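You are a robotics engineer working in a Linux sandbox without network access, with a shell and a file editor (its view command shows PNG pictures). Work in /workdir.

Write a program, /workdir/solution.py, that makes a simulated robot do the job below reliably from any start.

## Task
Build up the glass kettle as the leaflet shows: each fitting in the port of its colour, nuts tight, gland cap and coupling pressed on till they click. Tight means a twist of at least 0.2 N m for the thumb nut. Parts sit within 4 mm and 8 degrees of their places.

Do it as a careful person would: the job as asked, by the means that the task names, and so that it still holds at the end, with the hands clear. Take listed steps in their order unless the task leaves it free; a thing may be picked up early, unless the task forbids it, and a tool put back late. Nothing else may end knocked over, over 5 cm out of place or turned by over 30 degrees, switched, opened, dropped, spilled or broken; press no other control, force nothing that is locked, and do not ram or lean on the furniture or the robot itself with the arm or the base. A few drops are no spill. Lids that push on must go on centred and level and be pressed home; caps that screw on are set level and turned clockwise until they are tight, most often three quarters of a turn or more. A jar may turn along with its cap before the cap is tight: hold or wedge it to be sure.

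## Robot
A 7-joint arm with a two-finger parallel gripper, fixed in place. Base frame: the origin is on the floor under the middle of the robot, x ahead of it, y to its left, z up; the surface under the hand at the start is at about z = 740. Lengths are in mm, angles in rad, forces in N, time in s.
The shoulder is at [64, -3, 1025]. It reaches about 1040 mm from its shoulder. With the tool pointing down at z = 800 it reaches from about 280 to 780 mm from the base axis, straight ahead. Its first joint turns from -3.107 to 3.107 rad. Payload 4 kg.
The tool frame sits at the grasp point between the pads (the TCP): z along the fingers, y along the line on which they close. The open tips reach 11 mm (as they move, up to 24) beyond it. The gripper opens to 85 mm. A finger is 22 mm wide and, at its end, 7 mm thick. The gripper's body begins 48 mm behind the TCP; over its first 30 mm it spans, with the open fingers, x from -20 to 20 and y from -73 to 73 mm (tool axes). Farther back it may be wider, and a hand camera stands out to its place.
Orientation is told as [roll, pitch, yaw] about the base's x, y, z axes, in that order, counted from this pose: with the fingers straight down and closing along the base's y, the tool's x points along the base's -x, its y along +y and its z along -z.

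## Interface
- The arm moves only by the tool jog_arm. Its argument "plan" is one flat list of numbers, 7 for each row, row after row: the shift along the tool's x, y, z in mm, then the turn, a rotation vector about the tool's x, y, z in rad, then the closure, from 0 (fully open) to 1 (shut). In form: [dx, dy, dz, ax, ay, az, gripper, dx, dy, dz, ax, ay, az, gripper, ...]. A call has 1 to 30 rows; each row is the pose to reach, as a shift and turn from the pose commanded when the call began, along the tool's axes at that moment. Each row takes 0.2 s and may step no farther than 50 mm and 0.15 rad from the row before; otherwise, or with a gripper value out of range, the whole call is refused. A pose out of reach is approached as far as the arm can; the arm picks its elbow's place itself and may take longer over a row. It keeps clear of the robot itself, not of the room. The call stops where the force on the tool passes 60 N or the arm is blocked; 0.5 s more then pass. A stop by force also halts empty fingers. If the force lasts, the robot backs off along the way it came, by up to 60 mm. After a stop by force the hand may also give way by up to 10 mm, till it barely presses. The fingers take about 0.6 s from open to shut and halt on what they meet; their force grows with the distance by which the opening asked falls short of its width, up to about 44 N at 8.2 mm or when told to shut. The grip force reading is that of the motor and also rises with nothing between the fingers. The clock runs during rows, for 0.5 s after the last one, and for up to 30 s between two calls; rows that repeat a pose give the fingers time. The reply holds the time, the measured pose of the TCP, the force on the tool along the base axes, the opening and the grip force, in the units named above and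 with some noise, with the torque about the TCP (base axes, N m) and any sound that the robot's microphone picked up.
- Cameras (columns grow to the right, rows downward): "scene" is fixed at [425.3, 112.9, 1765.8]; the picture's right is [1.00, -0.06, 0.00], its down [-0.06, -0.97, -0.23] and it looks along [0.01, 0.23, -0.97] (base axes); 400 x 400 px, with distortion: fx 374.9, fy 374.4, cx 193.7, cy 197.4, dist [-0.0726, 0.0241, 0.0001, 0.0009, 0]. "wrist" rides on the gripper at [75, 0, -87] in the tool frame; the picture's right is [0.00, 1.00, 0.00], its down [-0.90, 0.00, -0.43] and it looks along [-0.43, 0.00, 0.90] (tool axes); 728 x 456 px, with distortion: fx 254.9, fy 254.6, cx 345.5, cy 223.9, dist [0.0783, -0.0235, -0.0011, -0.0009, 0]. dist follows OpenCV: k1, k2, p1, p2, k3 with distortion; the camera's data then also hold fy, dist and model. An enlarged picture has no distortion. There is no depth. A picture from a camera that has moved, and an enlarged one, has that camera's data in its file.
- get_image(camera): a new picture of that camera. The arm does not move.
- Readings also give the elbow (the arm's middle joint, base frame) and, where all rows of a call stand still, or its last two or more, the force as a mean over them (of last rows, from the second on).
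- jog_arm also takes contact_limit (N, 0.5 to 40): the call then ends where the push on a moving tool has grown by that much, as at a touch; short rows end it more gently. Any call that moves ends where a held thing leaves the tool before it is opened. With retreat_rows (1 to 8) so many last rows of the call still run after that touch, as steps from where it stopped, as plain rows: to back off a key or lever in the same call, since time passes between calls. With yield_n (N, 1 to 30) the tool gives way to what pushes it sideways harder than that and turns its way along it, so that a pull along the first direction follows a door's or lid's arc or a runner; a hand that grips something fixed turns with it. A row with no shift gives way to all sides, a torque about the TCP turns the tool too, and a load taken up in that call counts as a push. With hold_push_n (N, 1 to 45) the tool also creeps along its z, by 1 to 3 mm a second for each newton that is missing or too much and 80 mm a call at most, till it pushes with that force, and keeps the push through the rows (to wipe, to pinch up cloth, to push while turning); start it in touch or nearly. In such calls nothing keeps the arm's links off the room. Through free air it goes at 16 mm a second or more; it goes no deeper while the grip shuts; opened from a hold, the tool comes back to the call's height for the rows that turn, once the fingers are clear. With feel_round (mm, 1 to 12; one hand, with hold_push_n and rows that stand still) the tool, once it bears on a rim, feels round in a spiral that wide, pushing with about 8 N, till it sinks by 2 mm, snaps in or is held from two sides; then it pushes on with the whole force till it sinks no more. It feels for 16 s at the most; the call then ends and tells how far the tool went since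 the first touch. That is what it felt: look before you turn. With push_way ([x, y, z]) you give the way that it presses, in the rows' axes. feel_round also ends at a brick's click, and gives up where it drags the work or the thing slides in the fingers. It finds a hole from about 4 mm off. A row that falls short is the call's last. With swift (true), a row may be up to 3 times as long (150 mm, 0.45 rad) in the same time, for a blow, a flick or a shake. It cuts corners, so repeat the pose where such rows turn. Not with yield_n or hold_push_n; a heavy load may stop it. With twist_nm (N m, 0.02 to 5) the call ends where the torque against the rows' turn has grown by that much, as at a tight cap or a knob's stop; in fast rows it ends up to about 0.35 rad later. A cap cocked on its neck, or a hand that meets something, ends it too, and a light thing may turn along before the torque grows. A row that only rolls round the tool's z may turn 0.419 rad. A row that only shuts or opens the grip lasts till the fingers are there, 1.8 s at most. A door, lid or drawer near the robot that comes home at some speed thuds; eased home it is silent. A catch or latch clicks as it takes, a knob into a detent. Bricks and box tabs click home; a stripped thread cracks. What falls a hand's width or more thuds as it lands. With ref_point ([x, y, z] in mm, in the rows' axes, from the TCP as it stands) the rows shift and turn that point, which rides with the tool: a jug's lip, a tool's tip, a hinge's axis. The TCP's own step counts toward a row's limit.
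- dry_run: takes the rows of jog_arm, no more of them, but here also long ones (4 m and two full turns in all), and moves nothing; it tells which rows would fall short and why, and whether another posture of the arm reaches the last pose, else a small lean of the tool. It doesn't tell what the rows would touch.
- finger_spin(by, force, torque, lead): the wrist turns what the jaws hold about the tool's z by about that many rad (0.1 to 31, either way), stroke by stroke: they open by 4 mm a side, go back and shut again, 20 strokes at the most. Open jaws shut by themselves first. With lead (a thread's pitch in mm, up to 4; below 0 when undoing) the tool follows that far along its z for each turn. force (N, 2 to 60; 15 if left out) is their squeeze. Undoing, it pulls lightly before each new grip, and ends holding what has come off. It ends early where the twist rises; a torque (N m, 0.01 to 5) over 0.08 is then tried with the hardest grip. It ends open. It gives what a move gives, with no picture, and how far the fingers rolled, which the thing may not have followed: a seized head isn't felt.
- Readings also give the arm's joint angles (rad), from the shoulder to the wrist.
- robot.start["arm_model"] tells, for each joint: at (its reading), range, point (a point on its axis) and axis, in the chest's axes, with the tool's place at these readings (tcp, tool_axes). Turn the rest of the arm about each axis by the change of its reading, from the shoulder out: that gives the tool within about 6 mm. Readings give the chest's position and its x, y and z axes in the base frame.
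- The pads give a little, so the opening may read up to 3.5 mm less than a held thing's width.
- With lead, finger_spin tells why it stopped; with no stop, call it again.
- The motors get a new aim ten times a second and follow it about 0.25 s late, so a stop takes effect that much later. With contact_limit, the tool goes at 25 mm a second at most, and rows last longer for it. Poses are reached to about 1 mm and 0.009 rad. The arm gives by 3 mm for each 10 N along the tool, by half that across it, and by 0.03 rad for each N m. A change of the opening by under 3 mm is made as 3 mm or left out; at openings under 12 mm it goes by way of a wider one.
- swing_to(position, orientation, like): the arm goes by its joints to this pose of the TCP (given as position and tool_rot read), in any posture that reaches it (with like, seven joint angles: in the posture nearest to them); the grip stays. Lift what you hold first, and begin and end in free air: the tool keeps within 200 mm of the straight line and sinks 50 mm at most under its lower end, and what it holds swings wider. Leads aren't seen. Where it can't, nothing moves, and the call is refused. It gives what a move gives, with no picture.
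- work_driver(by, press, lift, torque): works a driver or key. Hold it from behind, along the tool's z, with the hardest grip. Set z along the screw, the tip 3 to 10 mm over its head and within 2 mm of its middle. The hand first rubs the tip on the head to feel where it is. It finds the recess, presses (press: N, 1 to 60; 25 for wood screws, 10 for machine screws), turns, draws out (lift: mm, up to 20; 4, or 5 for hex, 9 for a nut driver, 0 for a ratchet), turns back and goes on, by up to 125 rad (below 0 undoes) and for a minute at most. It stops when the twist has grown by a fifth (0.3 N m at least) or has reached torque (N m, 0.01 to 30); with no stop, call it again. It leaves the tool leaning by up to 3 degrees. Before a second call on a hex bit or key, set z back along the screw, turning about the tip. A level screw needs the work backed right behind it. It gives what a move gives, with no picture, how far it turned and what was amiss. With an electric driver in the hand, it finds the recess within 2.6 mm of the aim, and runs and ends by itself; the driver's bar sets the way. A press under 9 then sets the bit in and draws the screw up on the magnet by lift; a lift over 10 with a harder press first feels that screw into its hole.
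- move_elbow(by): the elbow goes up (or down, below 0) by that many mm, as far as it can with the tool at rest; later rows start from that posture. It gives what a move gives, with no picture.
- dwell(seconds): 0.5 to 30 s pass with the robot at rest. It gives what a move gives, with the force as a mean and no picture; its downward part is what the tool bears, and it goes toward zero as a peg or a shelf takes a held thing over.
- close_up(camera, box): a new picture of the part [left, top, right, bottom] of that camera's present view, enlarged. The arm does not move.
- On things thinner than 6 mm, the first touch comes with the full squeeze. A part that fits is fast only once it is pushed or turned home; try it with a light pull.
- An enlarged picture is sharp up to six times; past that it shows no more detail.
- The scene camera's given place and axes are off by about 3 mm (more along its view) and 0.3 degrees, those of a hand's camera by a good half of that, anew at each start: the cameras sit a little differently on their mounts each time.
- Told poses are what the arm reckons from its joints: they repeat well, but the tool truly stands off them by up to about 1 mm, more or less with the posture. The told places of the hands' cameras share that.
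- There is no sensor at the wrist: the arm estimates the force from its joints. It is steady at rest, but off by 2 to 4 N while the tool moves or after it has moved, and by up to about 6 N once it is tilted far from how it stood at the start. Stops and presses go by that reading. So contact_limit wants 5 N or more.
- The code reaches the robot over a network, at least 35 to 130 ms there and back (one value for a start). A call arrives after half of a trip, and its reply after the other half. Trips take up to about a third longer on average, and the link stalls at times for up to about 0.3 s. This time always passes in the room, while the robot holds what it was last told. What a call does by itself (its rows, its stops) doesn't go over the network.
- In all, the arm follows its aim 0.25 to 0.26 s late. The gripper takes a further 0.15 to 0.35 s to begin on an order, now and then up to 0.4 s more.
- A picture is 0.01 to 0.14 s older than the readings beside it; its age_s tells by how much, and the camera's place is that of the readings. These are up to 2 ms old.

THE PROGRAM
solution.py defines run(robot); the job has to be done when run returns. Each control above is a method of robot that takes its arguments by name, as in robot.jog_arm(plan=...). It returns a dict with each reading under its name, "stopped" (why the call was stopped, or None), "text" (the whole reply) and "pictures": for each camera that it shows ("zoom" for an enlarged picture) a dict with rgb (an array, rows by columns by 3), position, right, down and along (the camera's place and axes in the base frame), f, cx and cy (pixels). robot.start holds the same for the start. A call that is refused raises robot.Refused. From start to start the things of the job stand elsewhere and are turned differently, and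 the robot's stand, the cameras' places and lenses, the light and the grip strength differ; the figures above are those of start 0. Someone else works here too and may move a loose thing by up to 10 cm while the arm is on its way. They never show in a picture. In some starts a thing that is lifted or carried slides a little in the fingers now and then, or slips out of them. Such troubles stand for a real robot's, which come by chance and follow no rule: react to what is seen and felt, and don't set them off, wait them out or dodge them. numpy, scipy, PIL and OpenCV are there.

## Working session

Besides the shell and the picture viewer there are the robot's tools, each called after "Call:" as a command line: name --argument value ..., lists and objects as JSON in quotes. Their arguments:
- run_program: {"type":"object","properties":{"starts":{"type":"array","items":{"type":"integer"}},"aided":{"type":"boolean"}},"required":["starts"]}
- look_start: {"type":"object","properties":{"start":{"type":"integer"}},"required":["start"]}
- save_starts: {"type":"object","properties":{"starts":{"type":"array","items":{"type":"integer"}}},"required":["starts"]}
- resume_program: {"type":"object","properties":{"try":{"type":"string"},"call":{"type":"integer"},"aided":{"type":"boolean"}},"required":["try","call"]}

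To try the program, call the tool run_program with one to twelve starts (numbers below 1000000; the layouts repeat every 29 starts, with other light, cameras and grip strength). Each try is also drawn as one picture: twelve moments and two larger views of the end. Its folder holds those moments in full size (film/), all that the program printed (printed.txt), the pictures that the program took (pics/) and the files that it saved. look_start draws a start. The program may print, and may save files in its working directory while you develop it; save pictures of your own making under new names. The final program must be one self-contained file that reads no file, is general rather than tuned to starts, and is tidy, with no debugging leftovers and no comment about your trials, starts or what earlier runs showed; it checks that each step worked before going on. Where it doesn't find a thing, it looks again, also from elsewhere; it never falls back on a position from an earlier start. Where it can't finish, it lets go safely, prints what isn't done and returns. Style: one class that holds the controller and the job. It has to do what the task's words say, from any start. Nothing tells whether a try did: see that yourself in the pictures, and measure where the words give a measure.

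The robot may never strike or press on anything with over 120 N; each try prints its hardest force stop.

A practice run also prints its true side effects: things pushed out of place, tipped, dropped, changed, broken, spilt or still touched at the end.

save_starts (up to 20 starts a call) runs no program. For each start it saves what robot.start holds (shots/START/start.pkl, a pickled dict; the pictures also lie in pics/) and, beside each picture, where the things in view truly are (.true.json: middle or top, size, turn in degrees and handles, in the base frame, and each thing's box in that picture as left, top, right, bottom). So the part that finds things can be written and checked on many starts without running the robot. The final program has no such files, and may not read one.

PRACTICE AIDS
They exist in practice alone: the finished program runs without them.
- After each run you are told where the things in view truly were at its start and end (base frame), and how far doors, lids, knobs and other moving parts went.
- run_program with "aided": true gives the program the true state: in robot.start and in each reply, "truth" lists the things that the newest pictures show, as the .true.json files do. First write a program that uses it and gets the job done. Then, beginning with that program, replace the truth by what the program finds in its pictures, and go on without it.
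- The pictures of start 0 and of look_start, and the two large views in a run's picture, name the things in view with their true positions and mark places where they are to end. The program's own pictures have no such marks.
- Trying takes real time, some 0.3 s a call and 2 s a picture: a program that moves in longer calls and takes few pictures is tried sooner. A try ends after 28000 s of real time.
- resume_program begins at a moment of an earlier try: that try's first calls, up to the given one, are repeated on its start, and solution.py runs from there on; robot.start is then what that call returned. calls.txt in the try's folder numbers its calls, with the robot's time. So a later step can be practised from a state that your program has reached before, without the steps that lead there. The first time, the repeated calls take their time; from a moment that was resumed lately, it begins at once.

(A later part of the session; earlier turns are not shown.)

```bash
cd /workdir && cat dev/h_job.py
```

```text
    # ------------------------------------------------------------ planning a grip

    def seat_of(self, name):
        """The pose in which a part is fitted."""
        host, place = JOB[name][:2]
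        return placed(self.fitted[host], place), self.fitted["kettle"][1]

    def hindrance(self, tool, width, points):
        """The drawback of coming down to a pose with the open hand, for want of room, and the opening to have.

        The points are those of other parts; the scenery, which is known less well, counts as shrunk by the leeway.
        """
        shut = hand_boxes(width)
        if height_of(tool, shut) < 1.5 or height_of(tool, shut[8:]) < 8:
            return np.inf, OPEN
        whole = [(cloud - tool[0]) @ tool[1] for cloud in (points, self.scenery)]
        near = [cloud[np.abs(cloud - [0, 0, -10]).max(1) < 125] for cloud in whole]

        def gap(boxes, clouds, height=0.0):
            boxes = boxes + height * tool[1][2]
            return min(gap_between(boxes, clouds[0]), gap_between(boxes, clouds[1]) + self.leeway)

        shut_gap = gap(shut[:8], near)
        body = gap(shut[8:], whole) if shut_gap > 1 else 0.0
        for opening, drawback in ((width + 22, 0.0), (width + 14, 0.1), (width + 8, 0.4)) if body > 4 - self.leeway / 6 else ():
            boxes = hand_boxes(opening)
            open_gap = gap(boxes[:8], near)
            if open_gap > (0.5 if drawback > 0.1 else 2.5) and all(gap(boxes, whole, up) > 0.5 for up in (20, 45)):
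                return drawback + 0.3 / min(open_gap, shut_gap) + 3 / body + 0.1 * self.leeway * (open_gap < 8), opening
        return np.inf, OPEN

    def plan(self, name, goals, way=0, drop=0, ignoring=None):
        """The best grip that takes a loose part to one of the goals from so far above it, or None.

        The hand may let go of the part up to drop above the goal.
        """
        shape, pose, points = shape_of(name), self.loose[name], self.surfaces(name, ignoring)
        angles = azimuth(pose[1][2]) + np.arange(72) * np.pi / 36
        rolls = [(roll, rolled(pose, roll)) for roll in angles]
        choices = []
        for grip in grips_of(shape):
            if compose(goals[0], grip["tool"])[1][2, 2] < 0.05 and not (way and grip["unfit"]):
                boxes, tools = hand_boxes(grip["width"]), [(roll, compose(at, grip["tool"])) for roll, at in rolls]
                choices += [(grip, roll, tool) for roll, tool in tools if tool[1][2, 2] < -0.3 and height_of(tool, boxes) > 1.5]
        if not choices:
            return None
        costs = self.awkwardness([tool for _, _, tool in choices], 60)
        costs += [grip["drawback"] + abs(tool[1][2, 1]) + 0.3 * (1 + tool[1][2, 2]) for grip, _, tool in choices]
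        for position, axes in self.tried:
            costs += [np.linalg.norm(tool[0] - position) < 10 and np.abs(tool[1] - axes).max() < 0.3 for _, _, tool in choices]
        best, endings = {"cost": np.inf}, {}
        for k in np.argsort(costs):
            grip, roll, tool = choices[k]
            if costs[k] + 0.25 >= best["cost"]:
                break
            key = (id(grip), roll * (name == "plate"))
            if key in endings and costs[k] + endings[key][0] >= best["cost"]:
                continue
            hindrance, opening = self.hindrance(tool, grip["width"], points)
            if costs[k] + hindrance >= best["cost"]:
                continue
            if key not in endings:
                endings[key] = self.ending(grip, [rolled(goal, key[1]) for goal in goals], way, drop, points)
            cost = costs[k] + hindrance + endings[key][0]
            if cost < best["cost"]:
                best = {"cost": cost, "on": compose(rolled((np.zeros(3), np.eye(3)), roll), grip["tool"]),
                        "width": grip["width"], "opening": opening, **endings[key][1]}
        return best if "on" in best else None

    def awkwardness(self, tools, height):
        """How awkward each tool pose and the one so far above it are for the arm."""
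        return self.postures(tools + [above(tool, height) for tool in tools])[1].reshape(2, -1).mean(0)

    def ending(self, grip, goals, way, drop, points):
        """The drawback and the details of the best way to bring a part in this grip to one of the goals."""
        tools = [compose(goal, grip["tool"]) for goal in goals]
        costs = self.awkwardness(tools, way + 70) + self.random.uniform(0, 0.2 * self.setbacks, len(tools))
        best = (np.inf, {})
        for short in np.arange(0, drop + 1, 4):
            for k in np.argsort(costs):
                if costs[k] + 0.04 * short + 0.1 >= best[0]:
                    break
                hindrance, opening = self.hindrance(above(tools[k], short), grip["width"], points)
                if costs[k] + 0.04 * short + hindrance < best[0]:
                    best = (costs[k] + 0.04 * short + hindrance,
                            {"goal": goals[k], "end": tools[k], "short": short, "release": opening})
        return best

    def plan_fitting(self, name, ignoring=None):
        way, safe, rest = JOB[name][2:]
        seat = above(self.seat_of(name), rest * (name not in SNAPPING))
        seats = [rolled(seat, angle) for angle in np.arange(1 if name == "plate" else 24) * np.pi / 12]
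        return self.plan(name, seats, way, min(safe - 3, 12) * (name in SLIM), ignoring)

    def plan_laying(self, name):
        """A plan that sets a loose part on a free spot within easy reach, as nearly upright as can be."""
        shape, points = shape_of(name), np.vstack([self.obstacles(name), self.loose[name][0]])
        spots = self.bare_spots[np.linalg.norm(self.bare_spots - self.fitted["kettle"][0], axis=1) < 400]
        room = cKDTree(points[:, :2]).query(spots[:, :2])[0]
        remote = np.maximum(np.abs(np.linalg.norm((spots - self.base)[:, :2], axis=1) - 520) - 90, 0)
        spots = spots[np.argsort(0.4 * remote - np.minimum(room, 110))[:60:4]]
        any_way, crosswise, aslant = np.arange(12) * np.pi / 6, (-1.5, -1.1, 1.1, 1.5), (-2.0, -0.6, 0.6, 2.0)
        stances = [(1, any_way), (0, crosswise), (0, aslant), (-1, any_way)]
        for stance, swerves in stances[1:3] if shape in SLIM else stances if shape in SQUAT + PLUGS else stances[:1]:
            goals = [resting_pose(shape, spot, azimuth(self.base - spot) + swerve, stance)
                     for spot in spots for swerve in swerves]
            goals = [goal for goal in goals if gap_between(box_of(shape), placed(inverse(goal), points)) > 12
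                     and (shape in SLIM or stance > 0 or self.can_tip(name, goal, np.radians(45 - 90 * stance)))]
            plan = goals and self.plan(name, goals, drop=4 * (shape in SQUAT))
            if plan:
                return plan

    def can_tip(self, name, pose, lean):
        """Whether a small part at this pose leaves room for a grip at this lean, which gives it a quarter turn."""
        grips = [grip for grip in grips_of(shape_of(name)) if np.isclose(grip["lean"], lean)]
        tools, points = [compose(pose, grip["tool"]) for grip in grips], self.surfaces(name)
        return any(np.isfinite(cost) and self.hindrance(tool, grip["width"], points)[0] < 1.2
                   for grip, tool, cost in zip(grips, tools, self.awkwardness(tools, 60)))

    def lying_on(self, name):
        """The loose parts that lie on this one or stand within it."""
        own = placed(self.loose[name], surface_of(shape_of(name)))
        if name == "ring":
            own = np.vstack([own, (own + self.loose[name][0]) / 2, self.loose[name][0]])
        tree, others = cKDTree(own[:, :2]), []
        for other, pose in self.loose.items():
            points = placed(pose, surface_of(shape_of(other)))
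            distance, nearest = tree.query(points[:, :2])
            close = distance < 3
            if other != name and close.sum() > 3 and np.mean(points[close, 2] - own[nearest[close], 2]) > 3:
                others.append(other)
        return others

    def hemmed_in_by(self, name):
        """The loose parts beside the kettle that no grip would reach any more once this one is fitted."""
        pose, self.loose[name] = self.loose[name], self.seat_of(name)
        others = [other for other, at in self.loose.items() if other != name
                  and np.linalg.norm((middle_of(shape_of(other), at) - self.fitted["kettle"][0])[:2]) < 160
                  and not self.plan_laying(other)]
        self.loose[name] = pose
        return others

    # ------------------------------------------------------------ taking and laying down

    def take(self, name, plan):
        """Measures a loose part closely and picks it up; returns False if it turns out to need another grip."""
        shape, expected = shape_of(name), compose(self.loose[name], plan["on"])
        self.opening = plan["opening"]
        outline = placed(self.loose[name], surface_of(shape))
        self.measure_loose(name, self.views_round(above(expected, 65), outline, 20, shape in SLIM))
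        pose = self.loose[name]
        tool = compose(pose, plan["on"])
        tool = above(tool, max(1.6 - height_of(tool, hand_boxes(plan["width"])), 0))
        hindrance, opening = self.hindrance(tool, plan["width"], self.surfaces(name))
        if not np.isfinite(hindrance):
            if np.linalg.norm(tool[0] - expected[0]) > 2.5 or np.linalg.norm(turn_of(tool[1] @ expected[1].T)) > 0.06:
                return False
            opening = plan["opening"]
        self.opening = opening
        self.tried.append(tool)
        self.clicked = False
        self.move(above(tool, 40))
        self.lower(above(tool, 8), tool)
        if self.tool[0][2] > tool[0][2] + 3:
            self.miss(name)
            raise LookupError(f"the fingers can't get round the {name}")
        self.set_opening(plan["width"] - 9)
        if not -4 < self.width - plan["width"] < 2.5:
            self.miss(name)
            raise LookupError(f"the fingers missed the {name}")
        origin, axes = compose(inverse(self.tool), self.loose.pop(name))
        origin[1] = inverse(plan["on"])[0][1]
        axes = frame(axes[:, 2] * ([0, 1, 0] if abs(axes[1, 2]) > 0.7 else [1, 0, 1]), axes[:, 0])
        self.held = {"name": name, "pose": (origin, axes), "width": self.width, "from": pose, "opening": opening}
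        if shape == "stirrer" and in_kettle(self.fitted["kettle"], pose):  # its blades have to pass the ring
            self.held["from"] = self.seat_of(name)
            self.follow([above(self.tool, 8), self.tool_for(above(self.seat_of(name), 35), self.tool)], step=10)
        self.rise(40, step=10)
        return True

    def lower(self, *tools):
        """Takes the hand down through these poses until it bears on something, giving way to pushes from the side."""
        aside = np.zeros(3)
        for position, axes in tools:
            while self.tool[0][2] > position[2] + 1:
                before, force = self.tool[0][2], self.force
                step = 5 if before > position[2] + 14 else 2.5
                if not self.move((position + aside, axes), step=step, contact_limit=7.0)["stopped"]:
                    break
                push, gained = (self.force - force) * [1, 1, 0], before - self.tool[0][2]
                if np.linalg.norm(push) > 5:
                    aside += GIVE * push
                    self.move((self.tool[0] + GIVE * push, self.tool[1]))
                if gained < 2:
                    return

    def push_down(self, force, **options):
        """Pushes straight down with a force, from where the hand is."""
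        rows = np.zeros((1 if options else 5, 6))
        return self.jog(rows, hold_push_n=force, push_way=(-self.tool[1][2]).tolist(), **options)

    def snap(self):
        """Pushes down harder and harder until something has clicked."""
        for force in (15.0, 25.0, 35.0, 45.0):
            if not self.clicked:
                self.push_down(force)
        if not self.clicked:
            self.jog([(*(-2.4 * self.tool[1][2]), 0, 0, 0)] * 3, contact_limit=20.0)

    def tool_for(self, goal, near, keyed=False):
        """The tool's pose that puts the held part at a goal; unless that is keyed, turned about like the one near."""
        axes = goal[1] if keyed else frame(goal[1][:, 2], (near[1] @ self.held["pose"][1])[:, 0])
        return compose((goal[0], axes), inverse(self.held["pose"]))

    def let_go(self, opening):
        """Opens the fingers and draws them back."""
        self.held = None
        self.set_opening(opening)
        self.move((placed(self.tool, -35 * UP), self.tool[1]), step=10)

    def lay_down(self, goal, near, opening):
        """Lays the held part down at a pose on the bench."""
        tool = self.tool_for(goal, near)
        tool = above(tool, max(3.0 - height_of(tool, hand_boxes(self.width)), 0))
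        self.travel(above(tool, 45 + 50 * in_kettle(self.fitted["kettle"], goal)))
        self.lower(above(tool, 8), above(tool, -2))
        self.loose[self.held["name"]] = (goal[0], self.tool[1] @ self.held["pose"][1])
        self.let_go(opening)

    def lay_aside(self, name):
        """Moves a loose part to a free spot, unless that was done often enough; returns whether there was a way to."""
        plan = self.moved.count(name) < 4 and self.plan_laying(name)
        if plan and self.take(name, plan):
            self.lay_down(plan["goal"], plan["end"], plan["release"])
            self.moved.append(name)
        return bool(plan)

    def make_way_for(self, name):
        """Helps a part that no grip takes to its seat: moves it or a neighbour, or trusts the scenery less."""
        if self.leeway >= 6:
            middle = middle_of(shape_of(name), self.loose[name])
            neighbours = [other for other, pose in self.loose.items()
                          if other != name and np.linalg.norm(middle_of(shape_of(other), pose) - middle) < 130]
            if self.lay_aside(name) or any(self.plan_fitting(name, ignoring=other) and self.lay_aside(other)
                                           for other in neighbours):
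                return
        self.leeway += 3
        if self.leeway > 18:
            self.leeway = 0.0
            self.miss(name)
            raise LookupError(f"there is no way to take the {name}")

    # ------------------------------------------------------------ fitting

    def measure_seat(self, name, views):
        """The seat of a part as the views show it, or None."""
        shape, (host, place), seat = shape_of(name), JOB[name][:2], self.seat_of(name)
        if shape == "nut":
            stud, support = self.measure("stud", seat, views, 2.0, 0.05, within="kettle")
            seat, support = stud, support * (np.linalg.norm(stud[0] - seat[0]) < 2.5)
        elif shape == "coupling":
            seat, support = self.measure_shaft(views, 2.5)
        else:
            pose, support = self.measure(host, self.fitted[host], views, 3.0, 0.1, roll=0.01)
            seat = (placed(pose, place), pose[1] if shape == "plate" else seat[1])
            if support > 0.25 and host in ("kettle", "plate"):
                self.shift_kettle(host, pose)
        if shape == "gland" and support > 0.25:
            self.measure_shaft(views, 4.0)
        return standing(seat) if support > 0.25 else None

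    def line_up(self, name, plan):
        """Measures the held part and its seat and brings the one over the other; returns the seat."""
        (host, _, way), keyed = JOB[name][:3], name == "plate"
        border, steep = 100 if host == "kettle" and name not in NUTS else 60, plan["end"][1][2, 2] < -0.65
        seat, views = self.seat_of(name), []
        if steep and self.step_aside(above(self.tool_for(seat, plan["end"], keyed), way + 28)):
            views.append(self.picture(seat[0] + way * UP, border))
            self.measure_held()
            self.travel(above(self.tool_for(seat, plan["end"], keyed), way + 28))
            seat = self.measure_seat(name, views + [self.picture(seat[0] + way * UP, border)])
            if seat:
                return seat
        seat = self.measure_seat(name, self.look_down_on(self.seat_of(name)[0] + way * UP, border, True))
        if not seat:
            self.follow_kettle()
            seat = self.measure_seat(name, self.look_down_on(self.seat_of(name)[0] + way * UP, border, True))
        if not seat:
            raise LookupError(f"the {host} isn't where it was")
        self.travel(above(self.tool_for(seat, plan["end"], keyed), way + 28))
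        self.measure_held()
        return seat

    def insert(self, name, plan):
        """Lowers the held part into its seat, feeling for the way in if it catches; returns whether it is in."""
        way, safe, rest = JOB[name][2:]
        seat = self.line_up(name, plan)
        shaft_top = placed(self.fitted["stirrer"], 180 * UP) if name in ("plate", "gland") else seat[0]
        tool, end = self.tool_for(seat, plan["end"], name == "plate"), rest + plan["short"]
        entry = (tool[0] + (shaft_top - seat[0]) * [1, 1, 0], tool[1])
        path = [above(entry, way + 3), above(entry, way - 6), above(tool, max(way - 16, end)), above(tool, end + 6),
                above(tool, end if plan["short"] else end - 5)]
        self.move(above(entry, way + 12))
        self.clicked = False
        for hop in (0.0, 4.0, -8.0):
            if hop and name == "stirrer":  # feeling round would lever it out of the fingers
                aside = (self.tool[0] + hop * unit(np.cross(self.tool[1][:, 1], UP)), self.tool[1])
                self.follow([above(self.tool, 4), above(aside, 4)])
            elif hop:
                self.push_down(16.0, feel_round=4.0)
            if hop:
                path = [(position + (self.tool[0] - position) * [1, 1, 0], axes) for position, axes in path]
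            if self.tool[0][2] > tool[0][2] + end + 3:
                self.lower(*path)
            if self.tool[0][2] < tool[0][2] + safe:
                for force in (16.0, 28.0)[:1 + (name in PLUGS)]:
                    if self.tool[0][2] > tool[0][2] + end + 2 and name not in NUTS:
                        self.push_down(force)
                return True
        self.rise(way + 20 - self.tool[0][2] + tool[0][2], step=8)
        return False

    def press(self, name, force):
        """Presses a fitted part home with the finger tips."""
        top = placed(self.fitted[name], length_of(name) * UP)
        self.opening = 13.0 if name in ("gland", "cap", "funnel", "condenser") else 0.0
        points, yaw = self.obstacles(name, "stirrer"), azimuth(top - self.base) + np.pi
        tools = [(top + finger_reach(self.opening) * UP, tool_down(yaw + angle)) for angle in np.linspace(-1.6, 1.6, 13)]
        costs = self.awkwardness(tools, 50) + [3 / max(self.room_at(above(tool, -5), points), 0.1) for tool in tools]
        tool = tools[np.argmin(costs + 0.05 * np.abs(np.arange(13) - 6))]
        self.travel(above(tool, 40))
        self.lower(above(tool, 26), above(tool, 5), above(tool, -8))
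        if name in SNAPPING:
            self.snap()
        else:
            self.push_down(force)
        self.rise(55, step=10)

    def check(self, name, highest=12.0):
        """Measures a part that should stand in its seat or up to so far over it; returns how far it does, or None."""
        shape, seat = shape_of(name), self.seat_of(name)
        outline = np.vstack([placed(pose, surface_of(shape)) for pose in (seat, above(seat, highest - 8))])
        views = self.look_down_on(outline[outline[:, 2] > self.fitted["kettle"][0][2] + 95], 20)
        if shape == "stirrer":
            self.fitted[name] = seat
            top, support = self.measure_shaft(views, 11.0, 0.5)
            return top[0][2] - seat[0][2] - SHAFT_FOOT if support > 0.35 else None
        tilt = 0.03 if shape in ("ring", "plate", "funnel", "condenser") else 0.0005
        pose, support = max((self.measure(name, above(seat, height), views, 2.0, 2.5, tilt, 0.02)
                             for height in np.arange(0, highest + 1, 4)), key=lambda result: result[1])
        if support < 0.35 or np.linalg.norm((pose[0] - seat[0])[:2]) > 3.5 or tilt_of(pose) > 0.06:
            return None
        proud = pose[0][2] - seat[0][2]
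        self.fitted[name] = pose if shape == "nut" or proud > 2.2 else above(pose, -proud)
        if shape == "plate":
            self.fitted["stirrer"] = self.seat_of("stirrer")
            self.measure_shaft(views, 5.0)
        return proud

    def settle(self, name, proud):
        """Presses a part that stands proud of its seat home; raises LookupError if it doesn't sit after that."""
        safe, rest = JOB[name][3:]
        for force in () if name in ("ring", "stirrer", "plate") + NUTS else (22.0, 42.0):
            if proud is not None and proud < safe + 3 and (proud > 2.2 or name in SNAPPING and not self.clicked):
                self.press(name, force)
                proud = self.check(name)
        if proud is None or not -3 < proud < 3 + rest * (name in NUTS):
            raise LookupError(f"the {name} doesn't sit in its place")

    def fell_into_seat(self, name):
        """Whether a part that was lost over its seat has come to sit in it."""
        if not any(other == name and np.linalg.norm((point - self.seat_of(name)[0])[:2]) < 70
                   for other, point in self.missed[-1:]):
            return False
        proud = self.check(name, min(JOB[name][2], 32))
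        if proud is None:
            self.fitted.pop(name, None)
            return False
        self.settle(name, proud)
        return True

    def fit_part(self, name):
        """Makes one attempt to get a part into its seat, or clears the way for one; returns whether the part sits."""
        if name not in self.loose:
            if self.fell_into_seat(name):
                return True
            self.look_for(name)
        if any(self.lay_aside(other) for other in self.lying_on(name)):
            return False
        plan = self.plan_fitting(name)
        if not plan:
            self.make_way_for(name)
            return False
        if any(self.lay_aside(other) for other in self.hemmed_in_by(name)) or not self.take(name, plan):
            return False
        if not (self.insert(name, plan) or self.insert(name, plan)):
            raise LookupError(f"the {name} doesn't go in")
        if name in SNAPPING:
            self.snap()
        self.fitted[name] = compose(self.tool, self.held["pose"])
        self.let_go(plan["release"])
        proud = self.check(name)
        if proud is None:
            self.follow_kettle()
            proud = self.check(name)
        self.settle(name, proud)
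        return True

    def screw(self, name, most, twist):
        """Turns a nut clockwise by at most an angle; returns whether it resisted a fresh stroke with this twist (N m)."""
        foot, lowest = self.fitted[name][0], self.seat_of(name)[0][2]
        self.opening = 36.0
        tool = (foot + 29.5 * UP, tool_down(azimuth(foot - self.base) + np.pi))
        self.travel(above(tool, 30))
        self.lower(tool)
        tight = False
        while most > 0.3 and not tight:
            self.roll(self.joints[6] - 2.0)
            self.move((foot + 29.5 * UP, frame(-UP, self.tool[1][:, 0])))
            self.set_opening(15)
            if abs(self.width - 25.5) > 3:
                raise RuntimeError(f"the {name} isn't on its stud")
            angle, before = min(max(most, 2.0), 4.0), self.tool[1]
            lead = min(THREAD_PITCH / (2 * np.pi), max(foot[2] - lowest, 0) / angle)
            if self.roll(angle, lead * angle, twist_nm=twist)["stopped"]:
                angle = wrap(turn_of(before.T @ self.tool[1])[2] - 2) + 2
                tight = angle < 1.5
            foot, most = foot - lead * angle * UP, most - angle
            self.set_opening(36)
        self.fitted[name] = (foot, self.fitted[name][1])
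        self.rise(35, step=15)
        return tight

    def tighten_nuts(self):
        """Runs all nuts down onto the plate, then tightens them in turn, twice round."""
        for name in NUTS:
            left = self.fitted[name][0][2] - self.seat_of(name)[0][2]
            self.screw(name, (left - 0.6) / THREAD_PITCH * 2 * np.pi, 0.5)
        for most in (16.0, 4.0):
            for name in NUTS:
                if not (self.screw(name, most, 0.3) or self.screw(name, 12.0, 0.22)):
                    raise RuntimeError(f"the {name} doesn't come tight")
        for name in NUTS:
            proud = self.check(name)
            if proud is None or proud > 2.5:
                raise RuntimeError(f"the {name} isn't down on the plate")

    # ------------------------------------------------------------ the job

    def recover(self):
        """After a setback: puts back what the hand holds, and draws it clear."""
        if self.held:
            self.lay_down(self.held["from"], compose(self.held["from"], inverse(self.held["pose"])), self.held["opening"])
        else:
            self.set_opening(max(self.width + 8, 40))
            self.rise(40, contact_limit=15.0)
        if self.strayed:
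            self.strayed = False
            self.follow_kettle()

    def complete(self, name):
        """Fits a part, trying again after setbacks."""
        self.setbacks, self.leeway, self.moved, self.tried, troubled = 0, 0.0, [], [], False
        for _ in range(40):
            if self.setbacks > 7:
                break
            try:
                if troubled:
                    self.recover()
                troubled = False
                if self.fit_part(name):
                    return
            except LookupError as setback:
                print(f"Trying again: {setback}.")
                self.setbacks, troubled = self.setbacks + 1, True
                if name in self.fitted:
                    self.loose[name] = self.fitted.pop(name)
        raise RuntimeError(f"the {name} can't be fitted")

    def build(self):
        try:
            self.find_kettle()
            self.survey()
            if any(name in SLIM for name in self.unseen()):
                self.setbacks += 1
                self.survey()
            for name in JOB:
                self.complete(name)
                if name == NUTS[-1]:
                    self.tighten_nuts()
            print("The kettle is built up.")
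        except (RuntimeError, LookupError, self.robot.Refused) as trouble:
            print(f"Stopped: {trouble}. Not fitted: {', '.join(name for name in JOB if name not in self.fitted)}.")
            with contextlib.suppress(LookupError, self.robot.Refused):
                self.recover()
        self.rise(60, contact_limit=15.0)
```

```bash
cd /workdir && cat dev/f_arm.py dev/g_look.py
```

```text
class KettleBuilder:
    """The arm's controller and the job."""

    def __init__(self, robot):
        self.robot = robot
        start = robot.start
        model, chest = start["arm_model"], np.array(start["chest position"])
        self.zero = np.array(model["at"])
        self.limits = np.array(model["range"])
        self.joint_points = np.array(model["point"]) + chest
        self.joint_axes = unit(model["axis"])
        self.zero_tool = (np.array(model["tcp"]) + chest, np.array(model["tool_axes"]).T)
        self.base = self.joint_points[0] * [1, 1, 0]
        self.lens = start["pictures"]["wrist"]
        self.gains = balance_of([self.lens])
        self.mount = np.zeros(6)
        self.opening = OPEN
        self.held = None
        self.loose = {}
        self.fitted = {}
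        self.missed = []
        self.moved = []
        self.tried = []
        self.leeway = 0.0
        self.setbacks = 0
        self.strayed = False
        self.clicked = False
        self.random = np.random.default_rng(0)
        self.scenery = np.zeros((0, 3))
        self.bare_spots = np.zeros((0, 3))
        self.note(start)

    # ------------------------------------------------------------ the arm

    def note(self, reply):
        """Takes in the readings of a reply; raises LookupError if the held part is gone."""
        self.tool = (np.array(reply["position"], float),
                     Rotation.from_euler("xyz", reply["tool_rot"]).as_matrix() @ TOOL_DOWN)
        self.joints = np.array(reply["joint angles"])
        self.width, self.force = reply["width"], np.array(reply["contact_force"])
        self.clicked |= any(sound in str(reply.get("heard")) for sound in ("snap", "click"))
        if self.held and ("left the tool" in (reply["stopped"] or "") or self.width < self.held["width"] - 4.5):
            name, self.held = self.held["name"], None
            self.missed.append((name, self.tool[0]))
            raise LookupError(f"the {name} slipped out of the fingers")
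        return reply

    def jog(self, rows, **options):
        """Runs rows of shifts and turns; raises LookupError if the hand runs into something unawares."""
        closure = float(np.clip(1 - self.opening / OPEN, 0, 1))
        reply = self.note(self.robot.jog_arm(plan=[float(x) for row in rows for x in (*row, closure)], **options))
        jammed = np.linalg.norm(self.force) > 25 or any(word in (reply["stopped"] or "") for word in ("force", "blocked"))
        if jammed and not options and np.any(rows):
            self.strayed = True
            raise LookupError("the hand ran into something")
        return reply

    def forward(self, joints):
        """Tool poses, and the joints' points and axes, for rows of joint angles."""
        count = len(joints)
        shift, rotation = np.zeros((count, 3)), np.tile(np.eye(3), (count, 1, 1))
        points, axes = [], []
        for k, (point, axis) in enumerate(zip(self.joint_points, self.joint_axes)):
            points.append(shift + rotation @ point)
            axes.append(rotation @ axis)
            rotation = rotation @ turn(np.outer(joints[:, k] - self.zero[k], axis))
            shift = points[-1] - rotation @ point
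        return shift + rotation @ self.zero_tool[0], rotation @ self.zero_tool[1], np.stack(points, 1), np.stack(axes, 1)

    def solve(self, positions, rotations, joints, rounds=25):
        """Joint angles for tool poses, from a guess whose elbow swivel is kept, and how far they keep from trouble."""
        joints = np.array(joints, float)
        for _ in range(rounds):
            at, turned, points, axes = self.forward(joints)
            error = np.hstack([(positions - at) / 300, turn_of(rotations @ turned.transpose(0, 2, 1))])
            if np.abs(error).max() < 5e-4:
                break
            columns = np.concatenate([np.cross(axes, at[:, None] - points) / 300, axes], -1)
            columns[:, 2] = 0
            step = columns @ np.linalg.solve(columns.transpose(0, 2, 1) @ columns + 1e-3 * np.eye(6), error[..., None])
            joints += step[..., 0] / np.maximum(1, np.abs(step).max(1) / 0.6)
        margin = np.minimum(joints - self.limits[:, 0], self.limits[:, 1] - joints).min(1)
        margin = np.minimum.reduce([margin, joints[:, 3] - 0.2, joints[:, 5] - 0.1, joints[:, 1] + 0.7])
        return joints, np.where(np.abs(error).max(1) < 3e-3, margin, -1.0)

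    def postures(self, tools):
        """The elbow-up posture for each tool pose, and how awkward it is (infinite where there is none)."""
        positions, rotations = (np.array([tool[k] for tool in tools]) for k in (0, 1))
        guess = np.tile([0.0, 0.5, 0.0, 1.4, 0.0, 1.2, 0.0], (len(tools), 1))
        guess[:, 0] = azimuth((positions - WRIST_LENGTH * rotations[:, :, 2] - self.base).T)
        guess[:, 6] = wrap(azimuth(rotations[:, :, 0].T) - guess[:, 0])
        joints = self.solve(positions, rotations, guess)[0]
        flipped = wrap(joints[:, 5]) < 0
        joints[flipped] = (joints[flipped] + [0, 0, 0, 0, np.pi, 0, np.pi]) * [1, 1, 1, 1, 1, -1, 1]
        joints, margin = self.solve(positions, rotations, wrap(joints), 6)
        return joints, np.where(margin > 0.08, 4 * np.maximum(0.4 - margin, 0) + 0.1 * np.abs(joints[:, 4]), np.inf)

    def follow(self, tools, step=45.0, settle=0, **options):
        """Takes the tool through these poses; returns the last reply."""
        path = [self.tool]
        for position, rotation in tools:
            last_position, last_rotation = path[-1]
            swing = turn_of(rotation @ last_rotation.T)
            count = int(max(np.linalg.norm(position - last_position) / step, np.linalg.norm(swing) / 0.135)) + 1
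            path += [(last_position + (position - last_position) * k / count, turn(swing * k / count) @ last_rotation)
                     for k in range(1, count + 1)]
        path = path[1:] + path[-1:] * settle
        reference = self.tool
        while True:
            rows, path = path[:30], path[30:]
            shifts = [compose(inverse(reference), pose) for pose in rows]
            reply = self.jog([(*shift, *turn_of(rotation)) for shift, rotation in shifts], **options)
            if reply["stopped"] or not path:
                return reply
            reference = rows[-1]

    def move(self, tool, **options):
        return self.follow([tool], **options)

    def rise(self, height, **options):
        return self.move(above(self.tool, height), **options)

    def set_opening(self, opening):
        self.opening = float(np.clip(opening, 0, OPEN))
        return self.jog(np.zeros((1, 6)))

    def roll(self, angle, advance=0.0, **options):
        """Turns the hand about its own axis, clockwise as seen from the wrist, and moves it along that axis."""
        shares = np.linspace(0, 1, int(abs(angle) / 0.4) + 2)[1:]
        return self.jog(np.outer(shares, (0, 0, advance, 0, 0, angle)), **options)

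    def swing(self, tool, joints):
        try:
            self.note(self.robot.swing_to(
                position=tool[0].tolist(), like=joints.tolist(),
                orientation=Rotation.from_matrix(tool[1] @ TOOL_DOWN).as_euler("xyz").tolist()))
        except self.robot.Refused:
            return False
        return True

    def joint_path(self, first, last):
        """Tool poses along a straight line between two postures, spaced to fit the arm's rows."""
        positions, rotations = self.forward(np.linspace(first, last, 200))[:2]
        effort = np.maximum(np.linalg.norm(np.diff(positions, axis=0), axis=1) / 42,
                            np.linalg.norm(turn_of(rotations[1:] @ rotations[:-1].transpose(0, 2, 1)), axis=1) / 0.115)
        effort = np.r_[0, np.cumsum(effort)]
        picks = np.searchsorted(effort, np.linspace(0, effort[-1], int(effort[-1]) + 2)[1:-1])
        return [(positions[k], rotations[k]) for k in picks]

    def parts(self, *but):
        """Shapes and poses of the kettle and of the parts that aren't in the hand."""
        return [(shape_of(name), pose) for name, pose in {**self.fitted, **self.loose}.items() if name not in but]

    def surfaces(self, *but):
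        return np.vstack([np.zeros((0, 3))] + [placed(pose, surface_of(shape)) for shape, pose in self.parts(*but)])

    def obstacles(self, *but):
        return np.vstack([self.scenery, self.surfaces(*but)])

    def room_at(self, tool, points, floor=0.0):
        """How far the hand and what it holds would keep from these points and from a level above the table."""
        bodies = [(tool, hand_boxes(self.opening + 9))]
        if self.held:
            bodies.append((compose(tool, self.held["pose"]), box_of(shape_of(self.held["name"]))))
        return min(clearance(pose, boxes, points, floor) for pose, boxes in bodies)

    def drawn_in(self, tool):
        """The pose, and copies of it that lie ever nearer to the middle of the arm's reach."""
        outward = (tool[0] - WRIST_LENGTH * tool[1][:, 2] - self.base) * [1, 1, 0]
        pull = unit(outward) * np.sign(450 - np.linalg.norm(outward))
        return [(tool[0] + distance * pull, tool[1]) for distance in range(0, 300, 20)]

    def within_reach(self, tool):
        """The nearest pose at the same height that the arm can take, and the posture for it."""
        tools = self.drawn_in(tool)
        joints, costs = self.postures(tools)
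        if not np.isfinite(costs).any():
            raise LookupError("a pose is out of reach")
        nearest = np.isfinite(costs).argmax()
        return tools[nearest], joints[nearest]

    def raised(self, tool, joints, height):
        """A pose that the arm reaches at some height over a tool pose, or as nearly over it as can be."""
        tools = self.drawn_in(above(tool, max(height - tool[0][2], 0)))
        postures, margin = self.solve(*(np.array(entries) for entries in zip(*tools)), np.tile(joints, (len(tools), 1)))
        best = np.argmax(margin > 0.03)
        if margin[best] > 0.03:
            return tools[best], postures[best]
        joints = postures[margin.argmax()] if margin.max() > -1 else joints
        joints = np.clip(joints, self.limits[:, 0] + 0.05, self.limits[:, 1] - 0.05)
        return tuple(entry[0] for entry in self.forward(joints[None])[:2]), joints

    def travel(self, tool):
        """Takes the hand to a pose, over everything that stands in its way."""
        joints, points, routes = self.within_reach(tool)[1], self.obstacles(), []
        floor = 115.0 * (np.linalg.norm((tool[0] - self.tool[0])[:2]) > 90)
        for height in np.arange(min(self.tool[0][2], tool[0][2], TABLE_Z + 550), TABLE_Z + 600, 35):
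            (first, start), (last, end) = self.raised(self.tool, self.joints, height), self.raised(tool, joints, height)
            path = [first] + self.joint_path(start, end) + [last]
            routes.append((min(self.room_at(pose, points, floor) for pose in path), path, start, end))
            if routes[-1][0] > 25:
                break
        path, start, end = max(routes, key=lambda route: route[0])[1:]
        first, last = path[0], path[-1]
        if np.abs(end - start).max() < 0.5:
            return self.follow(path + [tool], settle=1)
        self.move(first)
        line = unit(last[0] - first[0])
        stray = max(np.linalg.norm(np.cross(pose[0] - first[0], line)) for pose in path)
        if stray > 180 or not self.swing(last, end):
            self.follow(path[1:])
            if np.abs(self.joints - end).max() > 0.3:
                self.swing(last, end)
        return self.move(tool, settle=1)

    def easiest(self, tools, room=10.0):
        """Of these tool poses, the one with room round it that the arm takes most easily."""
        if not tools:
            return None
        joints, cost = self.postures(tools)
        cost += 0.25 * np.abs(joints - self.joints).max(1)
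        points = self.obstacles()
        return next((tools[k] for k in np.argsort(cost)
                     if np.isfinite(cost[k]) and self.room_at(tools[k], points) > room), None)

    # ------------------------------------------------------------ the camera

    def camera_at(self, tool):
        eye, axes = compose(tool, (CAMERA_AT, camera_axes()))
        return {"eye": eye, "axes": axes, "f": self.lens["f"], "centre": np.array([self.lens["cx"], self.lens["cy"]])}

    def picture(self, points, border=0.0, tiles=1):
        """An enlarged picture from the hand's camera that shows these points and so many mm round them."""
        pixels, depth = project(self.camera_at(self.tool), np.atleast_2d(points))
        size = np.array(self.lens["rgb"].shape[1::-1], float)
        pad = (border * self.lens["f"] / depth)[:, None]
        low, high = (pixels - pad).min(0), (pixels + pad).max(0)
        half = size / 2 * np.clip(((high - low) / size).max(), 1 / 6, 1)
        corner, tile = np.clip((low + high) / 2, half, size - half) - half, 2 * half / tiles
        pictures = []
        for place in itertools.product(range(tiles), repeat=2):
            box = np.clip(corner + tile * np.add(place, [[-0.02], [1.02]]), 0, size).round().astype(int)
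            pictures.append(self.robot.close_up(camera="wrist", box=box.ravel().tolist())["pictures"]["zoom"])
        return make_view(joined(pictures) if tiles > 1 else pictures[0], self.gains, self.mount, self.width)

    def viewpoints(self, eye, target):
        """Tool poses that put the camera at eye and see the target clear of the fingers."""
        sight = unit(target - eye)
        tools = []
        for yaw in np.arange(16) * np.pi / 8:
            for clear in (0.2, 0.45):
                rotation = frame(sight, -heading(yaw)) @ turn([0, CAMERA_LEAN - clear, 0])
                if rotation[2, 2] < -0.45:
                    tools.append((eye - rotation @ CAMERA_AT, rotation))
        return tools

    def look_from(self, eye, target, border, tiles=1):
        """A picture of a target from an eye point, or from as near to it as the arm gets."""
        outward = unit((eye - self.base) * [1, 1, 0])
        for pull in np.arange(0, 300, 35) * np.sign(520 - (eye - self.base) @ outward):
            tool = self.easiest(self.viewpoints(eye + pull * outward, target), room=30)
            if tool:
                self.travel(tool)
                return [self.picture(target, border, tiles)]
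        return []

    def step_aside(self, tool, sides=(0, np.pi)):
        """Takes the hand to a little above and aside of a pose, for another line of sight."""
        sideways = azimuth(tool[1][:, 1])
        for height in (40, 90, 140):
            for swerves in ((0,), (0.8, -0.8, 1.5, -1.5)):
                places = [70 * heading(sideways + side + swerve) + height * UP for side in sides for swerve in swerves]
                aside = self.easiest([(tool[0] + place, tool[1]) for place in places], 20)
                if aside:
                    return self.travel(aside)

    def views_round(self, tool, points, border, both_sides=False):
        """Pictures from a little aside of a tool pose and from the pose itself, where the hand stays."""
        views = [self.picture(points, border) for sides in ([(0,), (np.pi,)] if both_sides else [(0, np.pi)])
                 if self.step_aside(tool, sides)]
        self.travel(tool)
        return views + [self.picture(points, border)]

    def look_down_on(self, points, border, both_sides=False):
        """Pictures of something on the kettle, with the hand upright and all it holds clear of what is fitted."""
        points = np.atleast_2d(points)
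        top = max(placed(pose, UP * length_of(shape_of(name)))[2] for name, pose in self.fitted.items())
        reach = placed(self.held["pose"], surface_of(shape_of(self.held["name"])))[:, 2].max() if self.held else 0.0
        over = np.r_[points.mean(0)[:2], max(top + 30 + max(reach, 20), points[:, 2].max() + 85)]
        tool = (over, tool_down(azimuth(over - self.base) + np.pi))
        return self.views_round(self.within_reach(tool)[0], points, border, both_sides)

    # ------------------------------------------------------------ finding and measuring

    def find_kettle(self):
        """Finds the kettle and learns from it how the hand's camera sits on its mount."""
        pictures = self.robot.start["pictures"]
        views = [make_view(pictures["wrist"], self.gains, self.mount, OPEN)]
        for aside in (-0.9, 0.9, 0.0):
            scene = pictures["scene"]
            for centre in find_flange(views + [make_view(scene, balance_of([scene]))])[:2]:
                if self.calibrate(centre):
                    return
            self.travel((self.base + 400 * heading(aside) + (TABLE_Z + 380) * UP, tool_down(aside + np.pi)))
            pictures = self.robot.get_image(camera="scene")["pictures"]
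            views.append(make_view(self.robot.get_image(camera="wrist")["pictures"]["wrist"], self.gains, self.mount, OPEN))
        raise RuntimeError("the kettle isn't to be found")

    def calibrate(self, centre):
        outward = azimuth(centre - self.base)
        over = self.easiest([(centre + 300 * UP, tool_down(outward + np.pi))])
        if not over:
            return False
        self.travel(over)
        views = [self.picture(centre + 100 * UP, 115)]
        pose = (centre, turn(UP * (outward - np.pi / 2)))
        pose = fit("kettle", pose, views, [10, 10, 0.5, 0.001, 0.001, 0.001], search=20, reach=3)[0]
        pose, support = max((fit("kettle", rolled(pose, angle), views, [1, 1, 0.5, 0.001, 0.001, 0.1], reach=4)
                             for angle in np.radians(np.arange(-54, 60, 6))), key=lambda result: result[1])
        if support < 0.4:
            return False
        pose, views = (np.r_[pose[0][:2], TABLE_Z], pose[1]), []
        for roll in (0.0, -2.0, 2.0):
            over = (pose[0] + 270 * UP, tool_down(outward + np.pi + roll))
            self.travel(over)
            views.append(self.picture(pose[0] + 100 * UP, 105))
            self.rise(-90, settle=1)
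            views.append(self.picture(pose[0] + 100 * UP, 95))
            self.rise(90)
        for reach in (5.0, 1.5):
            pose, support = fit("kettle", pose, views, [5, 5, 0.02, 0.003, 0.003, 0.03], reach=reach, mount=self.mount,
                                about=np.zeros(3))
        self.fitted["kettle"] = pose
        return support > 0.4

    def survey(self):
        """Looks over the whole bench for the loose parts and for what else stands there."""
        kettle, close, wide = self.fitted["kettle"], [], []
        for row, y in enumerate((-220, -50, 120)):
            for x in (-300, -100, 100, 300)[::(-1) ** row]:
                target = placed(kettle, [0.85 * x, 0.8 * y, 0])
                eye = placed(kettle, [x, y, 440]) + 45 * (self.setbacks > 0) * heading(2.4 * self.setbacks)
                close += self.look_from(eye, target, 205, tiles=2)
                wide.append(self.picture(target, 2000))
        self.loose = {name: pose for name, pose in self.loose.items() if self.judge_in(name, pose, close)[0] > 0.65}
        self.identify(close, grid_round(placed(kettle, [0, -10, 0]), kettle[1], 420, 300, 2.5))
        grid = grid_round(kettle[0], kettle[1], 650, 450, 3.0)
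        heights, bare = height_map(close + wide, grid, self.parts())
        self.scenery = points_of(heights, grid)
        rows, columns = np.nonzero(ndimage.binary_erosion(bare, iterations=8)[::8, ::8])
        self.bare_spots = grid_points(grid, 8 * rows, 8 * columns, 0 * rows)

    def unseen(self):
        """The parts that are unaccounted for."""
        return [name for name in JOB if name not in self.fitted and name not in self.loose]

    def identify(self, views, grid, top=140.0):
        """Notes the unaccounted parts that the views show: first the plain ones, then ever fainter ones."""
        coarse, kettle = [halved(view) for view in views], self.fitted["kettle"]
        wanted = [shape_of(name) for name in self.unseen()]
        marks = find_marks(coarse, grid, wanted + ["dial"] * ("thermometer" in wanted), np.arange(6.0, top, 6.0))
        found = {shape: [] for shape in MARKS if shape in wanted}
        for batch, bar in enumerate((0.85, 0.8, 0.75, 0.7, 0.65 - 0.03 * self.setbacks)):
            for shape in found:
                names = [name for name in self.unseen() if shape_of(name) == shape]
                known = self.parts("stirrer" if "stirrer" in self.fitted and shape in ("plate", "gland", "cap") else None)
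                for pose in sightings(shape, marks, batch, coarse, kettle, known)[:len(names) + 5] if names else ():
                    merit, pose = self.judge_in(shape, pose, views)
                    found[shape].append((merit - 0.12 * self.misses_at(shape, pose), pose))
                for merit, pose in sorted(found[shape], key=lambda entry: -entry[0]):
                    mark = placed(pose, MARKS[shape][0] * UP)
                    if names and merit > bar and all(depth_in(*part, mark) < -1 for part in known):
                        self.loose[names.pop(0)] = pose
                        known.append((shape, pose))
                        self.scenery = self.scenery[depth_in(shape, pose, self.scenery) < -12]

    def look_for(self, name):
        """Looks for a part round where it was last missed, and failing that all over the bench."""
        places = [point for missed, point in self.missed if missed == name]
        if places:
            centre, views = np.r_[places[-1][:2], TABLE_Z], []
            for angle in azimuth(centre - self.base) + np.pi / 4 * np.array([1, 3, 5, 7]) + 0.4 * len(places):
                views += self.look_from(centre + 110 * heading(angle) + 400 * UP, centre, 190, tiles=2)
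            self.identify(views, grid_round(centre, np.eye(3), 190, 190, 2.5), 185.0)
        if name not in self.loose:
            self.survey()
        if name not in self.loose:
            raise LookupError(f"the {name} isn't to be found")

    def measure(self, name, pose, views, slack=4.0, sink=None, tilt=0.0005, roll=0.002, within=None):
        """The pose of a part that stands about here, and the share of its edges that the views bear out.

        The part may be off by slack across its axis and by sink along it; within names what it is a piece of.
        """
        shape, others = shape_of(name), self.parts(name, within)
        if self.held:
            others.append((shape_of(self.held["name"]), compose(self.tool, self.held["pose"])))
        others = [other for other in others if np.linalg.norm(other[1][0] - pose[0]) < 250]
        spread = [slack, slack, sink or slack, tilt, tilt, roll]
        pose = fit(shape, pose, views, spread, search=1.5 * max(spread), reach=2.5, finest=1.0, others=others, axes=pose[1])[0]
        return fit(shape, pose, views, spread, reach=1.0, finest=0.5, others=others, axes=pose[1])

    def judge(self, name, pose, views):
        """How well the views bear out a loose part at about this pose (about 1 for a true one), and its measured pose."""
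        shape, upright = shape_of(name), tilt_of(pose) < 0.1 and name != "ring"
        piece, rise = ("dial", DIAL_FOOT) if upright and shape == "thermometer" else (name, 0.0)
        start = above(standing(pose), rise) if upright else pose
        pose = self.measure(piece, start, views, 5.0, tilt=0.0005 if upright else 0.05, roll=0.05, within=name)[0]
        covers = [part for part in self.parts(name) if shape in SQUAT and part[0] in SLIM]
        merits = sorted(resemblance(shape_of(piece), pose, view, covers) for view in views)
        merit = np.mean(merits[len(merits) > 2:]) / MARKS[shape_of(piece)][1]
        pose = above(pose, -rise)
        lowest, sight = lowest_point(shape, pose[0], pose[1][:, 2]), views[-1]["eye"] - middle_of(shape, pose)
        merit += 0.02 * min(lowest + 3, 0) - self.oddness(name, pose, lowest)
        return merit, (pose[0] - min(lowest + 1, 0) * sight / sight[2], pose[1])

    def oddness(self, name, pose, lowest):
        """How unlikely a pose is for a loose part: afloat, toppled, or far out among the things of other jobs."""
        shape, kettle, upright = shape_of(name), self.fitted["kettle"], tilt_of(pose) < 0.1
        if shape == "stirrer" and in_kettle(kettle, pose):
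            return -0.2  # its colours tell little there
        afloat = min(lowest, cKDTree(self.surfaces(name)).query(placed(pose, surface_of(shape)))[0].min()) - 5
        oddness = (0.012 if shape in SQUAT else 0.003) * np.clip(afloat, 0, 15 if upright or shape in SQUAT else 50)
        if shape not in SLIM + ("ring",):
            oddness += (0.1 if self.tried else 0.2) * (not upright) + 0.002 * max(np.linalg.norm((pose[0] - kettle[0])[:2]) - 350, 0)
        return oddness

    def judge_in(self, name, pose, views):
        """Judges a loose part by those of many wide views that show it best."""
        shape = shape_of(name)
        chosen = views_of(middle_of(shape, pose), views, self.fitted["kettle"], 4)
        if len(chosen) < 2:
            return 0.0, pose
        return self.judge(name, pose, [cut_out(view, placed(pose, surface_of(shape)), 20) for view in chosen])

    def measure_loose(self, name, views):
        """Measures a loose part closely; raises LookupError if the views don't show it where it was."""
        shape, pose = shape_of(name), self.loose[name]
        upended = (placed(pose, length_of(shape) * UP), pose[1] * [1, -1, -1])
        doubtful = shape in SQUAT and any(shape_of(other) == shape for other, _ in self.missed)
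        merit, pose = max((self.judge(name, start, views) for start in (pose, upended)[:1 + doubtful]),
                          key=lambda result: result[0])
        merit = min(merit, self.judge(name, pose, views[-1:])[0] + 0.25)
        if merit < max(0.7 - 0.1 * self.misses_at(shape, pose), 0.5):
            self.miss(name)
            raise LookupError(f"the {name} isn't where it was")
        self.loose[name] = pose

    def miss(self, name):
        self.missed.append((name, middle_of(shape_of(name), self.loose.pop(name))))

    def misses_at(self, shape, pose):
        """How often a part of this shape has been sought in vain at about this pose."""
        return sum(shape_of(name) == shape and np.linalg.norm(point - middle_of(shape, pose)) < 15
                   for name, point in self.missed)

    def shift_kettle(self, name, pose):
        """Moves the records of all that is fitted along with one piece, which was found at this pose."""
        old = self.fitted[name]
        spin = turn(UP * turn_of(pose[1] @ old[1].T)[2] * (name in ("kettle", "plate")))
        motion = ((pose[0] - spin @ old[0]) * [1, 1, 0], spin)
        self.fitted = {other: compose(motion, at) for other, at in self.fitted.items()}

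    def follow_kettle(self):
        """Looks where the kettle has been pushed to."""
        name = "plate" if "plate" in self.fitted else "kettle"
        pose = self.fitted[name]
        for slack, angles in ((60.0, np.linspace(-0.5, 0.5, 9)), (8.0, (0.0,))):
            views = self.look_down_on(placed(pose, surface_of("ring") + 100 * UP * (name == "kettle")), 30 + slack)
            pose, support = max((self.measure(name, rolled(pose, angle), views, slack, 0.3, roll=0.1, within="kettle")
                                 for angle in angles), key=lambda result: result[1])
        if support > 0.3:
            self.shift_kettle(name, pose)

    def measure_shaft(self, views, slack, sink=0.05):
        """Notes how the stirrer leans, from the top of its shaft; returns the top's pose and its support."""
        stirrer = self.fitted["stirrer"]
        top, support = self.measure("shaft", (placed(stirrer, SHAFT_FOOT * UP), stirrer[1]), views, slack, sink,
                                    within="stirrer")
        if support > 0.35:
            self.fitted["stirrer"] = (stirrer[0], frame(top[0] - stirrer[0]))
        return top, support

    def measure_held(self):
        """Notes how the part lies in the fingers, from a new picture."""
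        shape, pose = shape_of(self.held["name"]), compose(self.tool, self.held["pose"])
        points = placed(pose, surface_of(shape))
        view = self.picture(np.vstack([points, pose[0] - 15 * UP]), 20, tiles=1 + (shape == "stirrer"))
        pose, pads = compose(self.tool, self.held["pose"]), placed(self.tool, UP * (finger_reach(self.width) - 8))
        about, closing = placed(inverse(pose), pads), self.tool[1][:, 1]

        def fit_from(start, spread, depth_axis):
            for search, reach, finest in ((2.5, 1.5, 0.8), (0.0, 0.8, 0.4)):
                start, support = fit(shape, start, [view], spread, search, reach, finest, about=about,
                                     axes=frame(depth_axis, closing))
            return start, support

        swing = 0.01 if shape in SLIM + ("ring", "plate") else 0.001
        sight = np.cross(closing, np.cross(middle_of(shape, pose) - view["eye"], closing))
        best, support = fit_from(pose, [0.3, 1.2, 0.03, swing, 0.001, 0.001], sight)
        doubtful = shape in ("stirrer", "pocket") or support < 0.35 or np.linalg.norm(placed(best, about) - pads) > 1.8
        support += 0.02 if doubtful else 0.25
        down = unit(np.cross(closing, np.cross(-UP, closing)))
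        spread = [0.3, 2.0 if shape in SLIM else 0.05, 2.0, 0.05, 0.001, 0.001]
        for drop, angle in itertools.product((0, 4, 8, 12, 17), np.linspace(-0.36, 0.36, 13)):
            axes = turn(angle * closing) @ pose[1]
            slid, slid_support = fit_from((pads + drop * down - axes @ about, axes), spread, down)
            slid_support -= 0.003 * np.linalg.norm(placed(slid, about) - pads)
            if slid_support > support:
                best, support = slid, slid_support
        if support < 0.2:
            raise LookupError(f"the {self.held['name']} lies askew in the fingers")
        self.held["pose"] = compose(inverse(self.tool), best)
```

```bash
cd /workdir && (time (OMP_NUM_THREADS=1 timeout 560 python3 dev/mock.py 148 149 > /tmp/m1.txt 2>&1 & OMP_NUM_THREADS=1 timeout 560 python3 dev/mock.py 151 97 > /tmp/m2.txt 2>&1; wait)); tail -n 20 /tmp/m1.txt /tmp/m2.txt | cut -c1-220
```

```text
==> /tmp/m1.txt <==
   lay aside pocket True
   hemmed by nut 1 ['nut 2'] cpu 19
   lay aside nut 2 True
The kettle is built up.
   unreachable [ 539.65   338.753 1166.004] [0.61 0.79 0.   0.38 0.   1.98 0.  ] rise nozzle
148 calls 418 time 636 least room -19.8 ('stirrer', array([489., 429., 848.])) cpu 91
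   hemmed by ring ['condenser'] cpu 14
   lay aside condenser False
   lay aside condenser True
The kettle is built up.
   unreachable [ 541.093  338.287 1165.972] [ 0.61  0.79  0.    0.37 -0.    1.98  0.  ] rise nozzle
149 calls 406 time 618 least room -6.0 ('condenser', array([666., 282., 853.])) cpu 86

==> /tmp/m2.txt <==
   lay aside condenser False
   hemmed by stirrer ['condenser'] cpu 8
   lay aside condenser False
   hemmed by plate ['condenser'] cpu 9
   lay aside condenser False
   hemmed by nut 1 ['condenser'] cpu 9
   lay aside condenser False
   hemmed by nut 2 ['condenser'] cpu 9
   lay aside condenser False
   hemmed by nut 3 ['condenser'] cpu 9
   lay aside condenser False
   hemmed by gland ['condenser'] cpu 9
   lay aside condenser False
   lay aside condenser False
   lay aside condenser True
The kettle is built up.
   limit [0.7  0.91 0.   0.   0.   2.23 0.  ] rise nozzle
151 calls 406 time 620 least room -2.6 ('condenser', array([440., 242., 847.])) cpu 163
The kettle is built up.
97 calls 381 time 578 least room 0.2 ('funnel', array([ 515., -119., 1035.])) cpu 57
real	3m42.587s
user	6m37.337s
sys	0m0.470s
```

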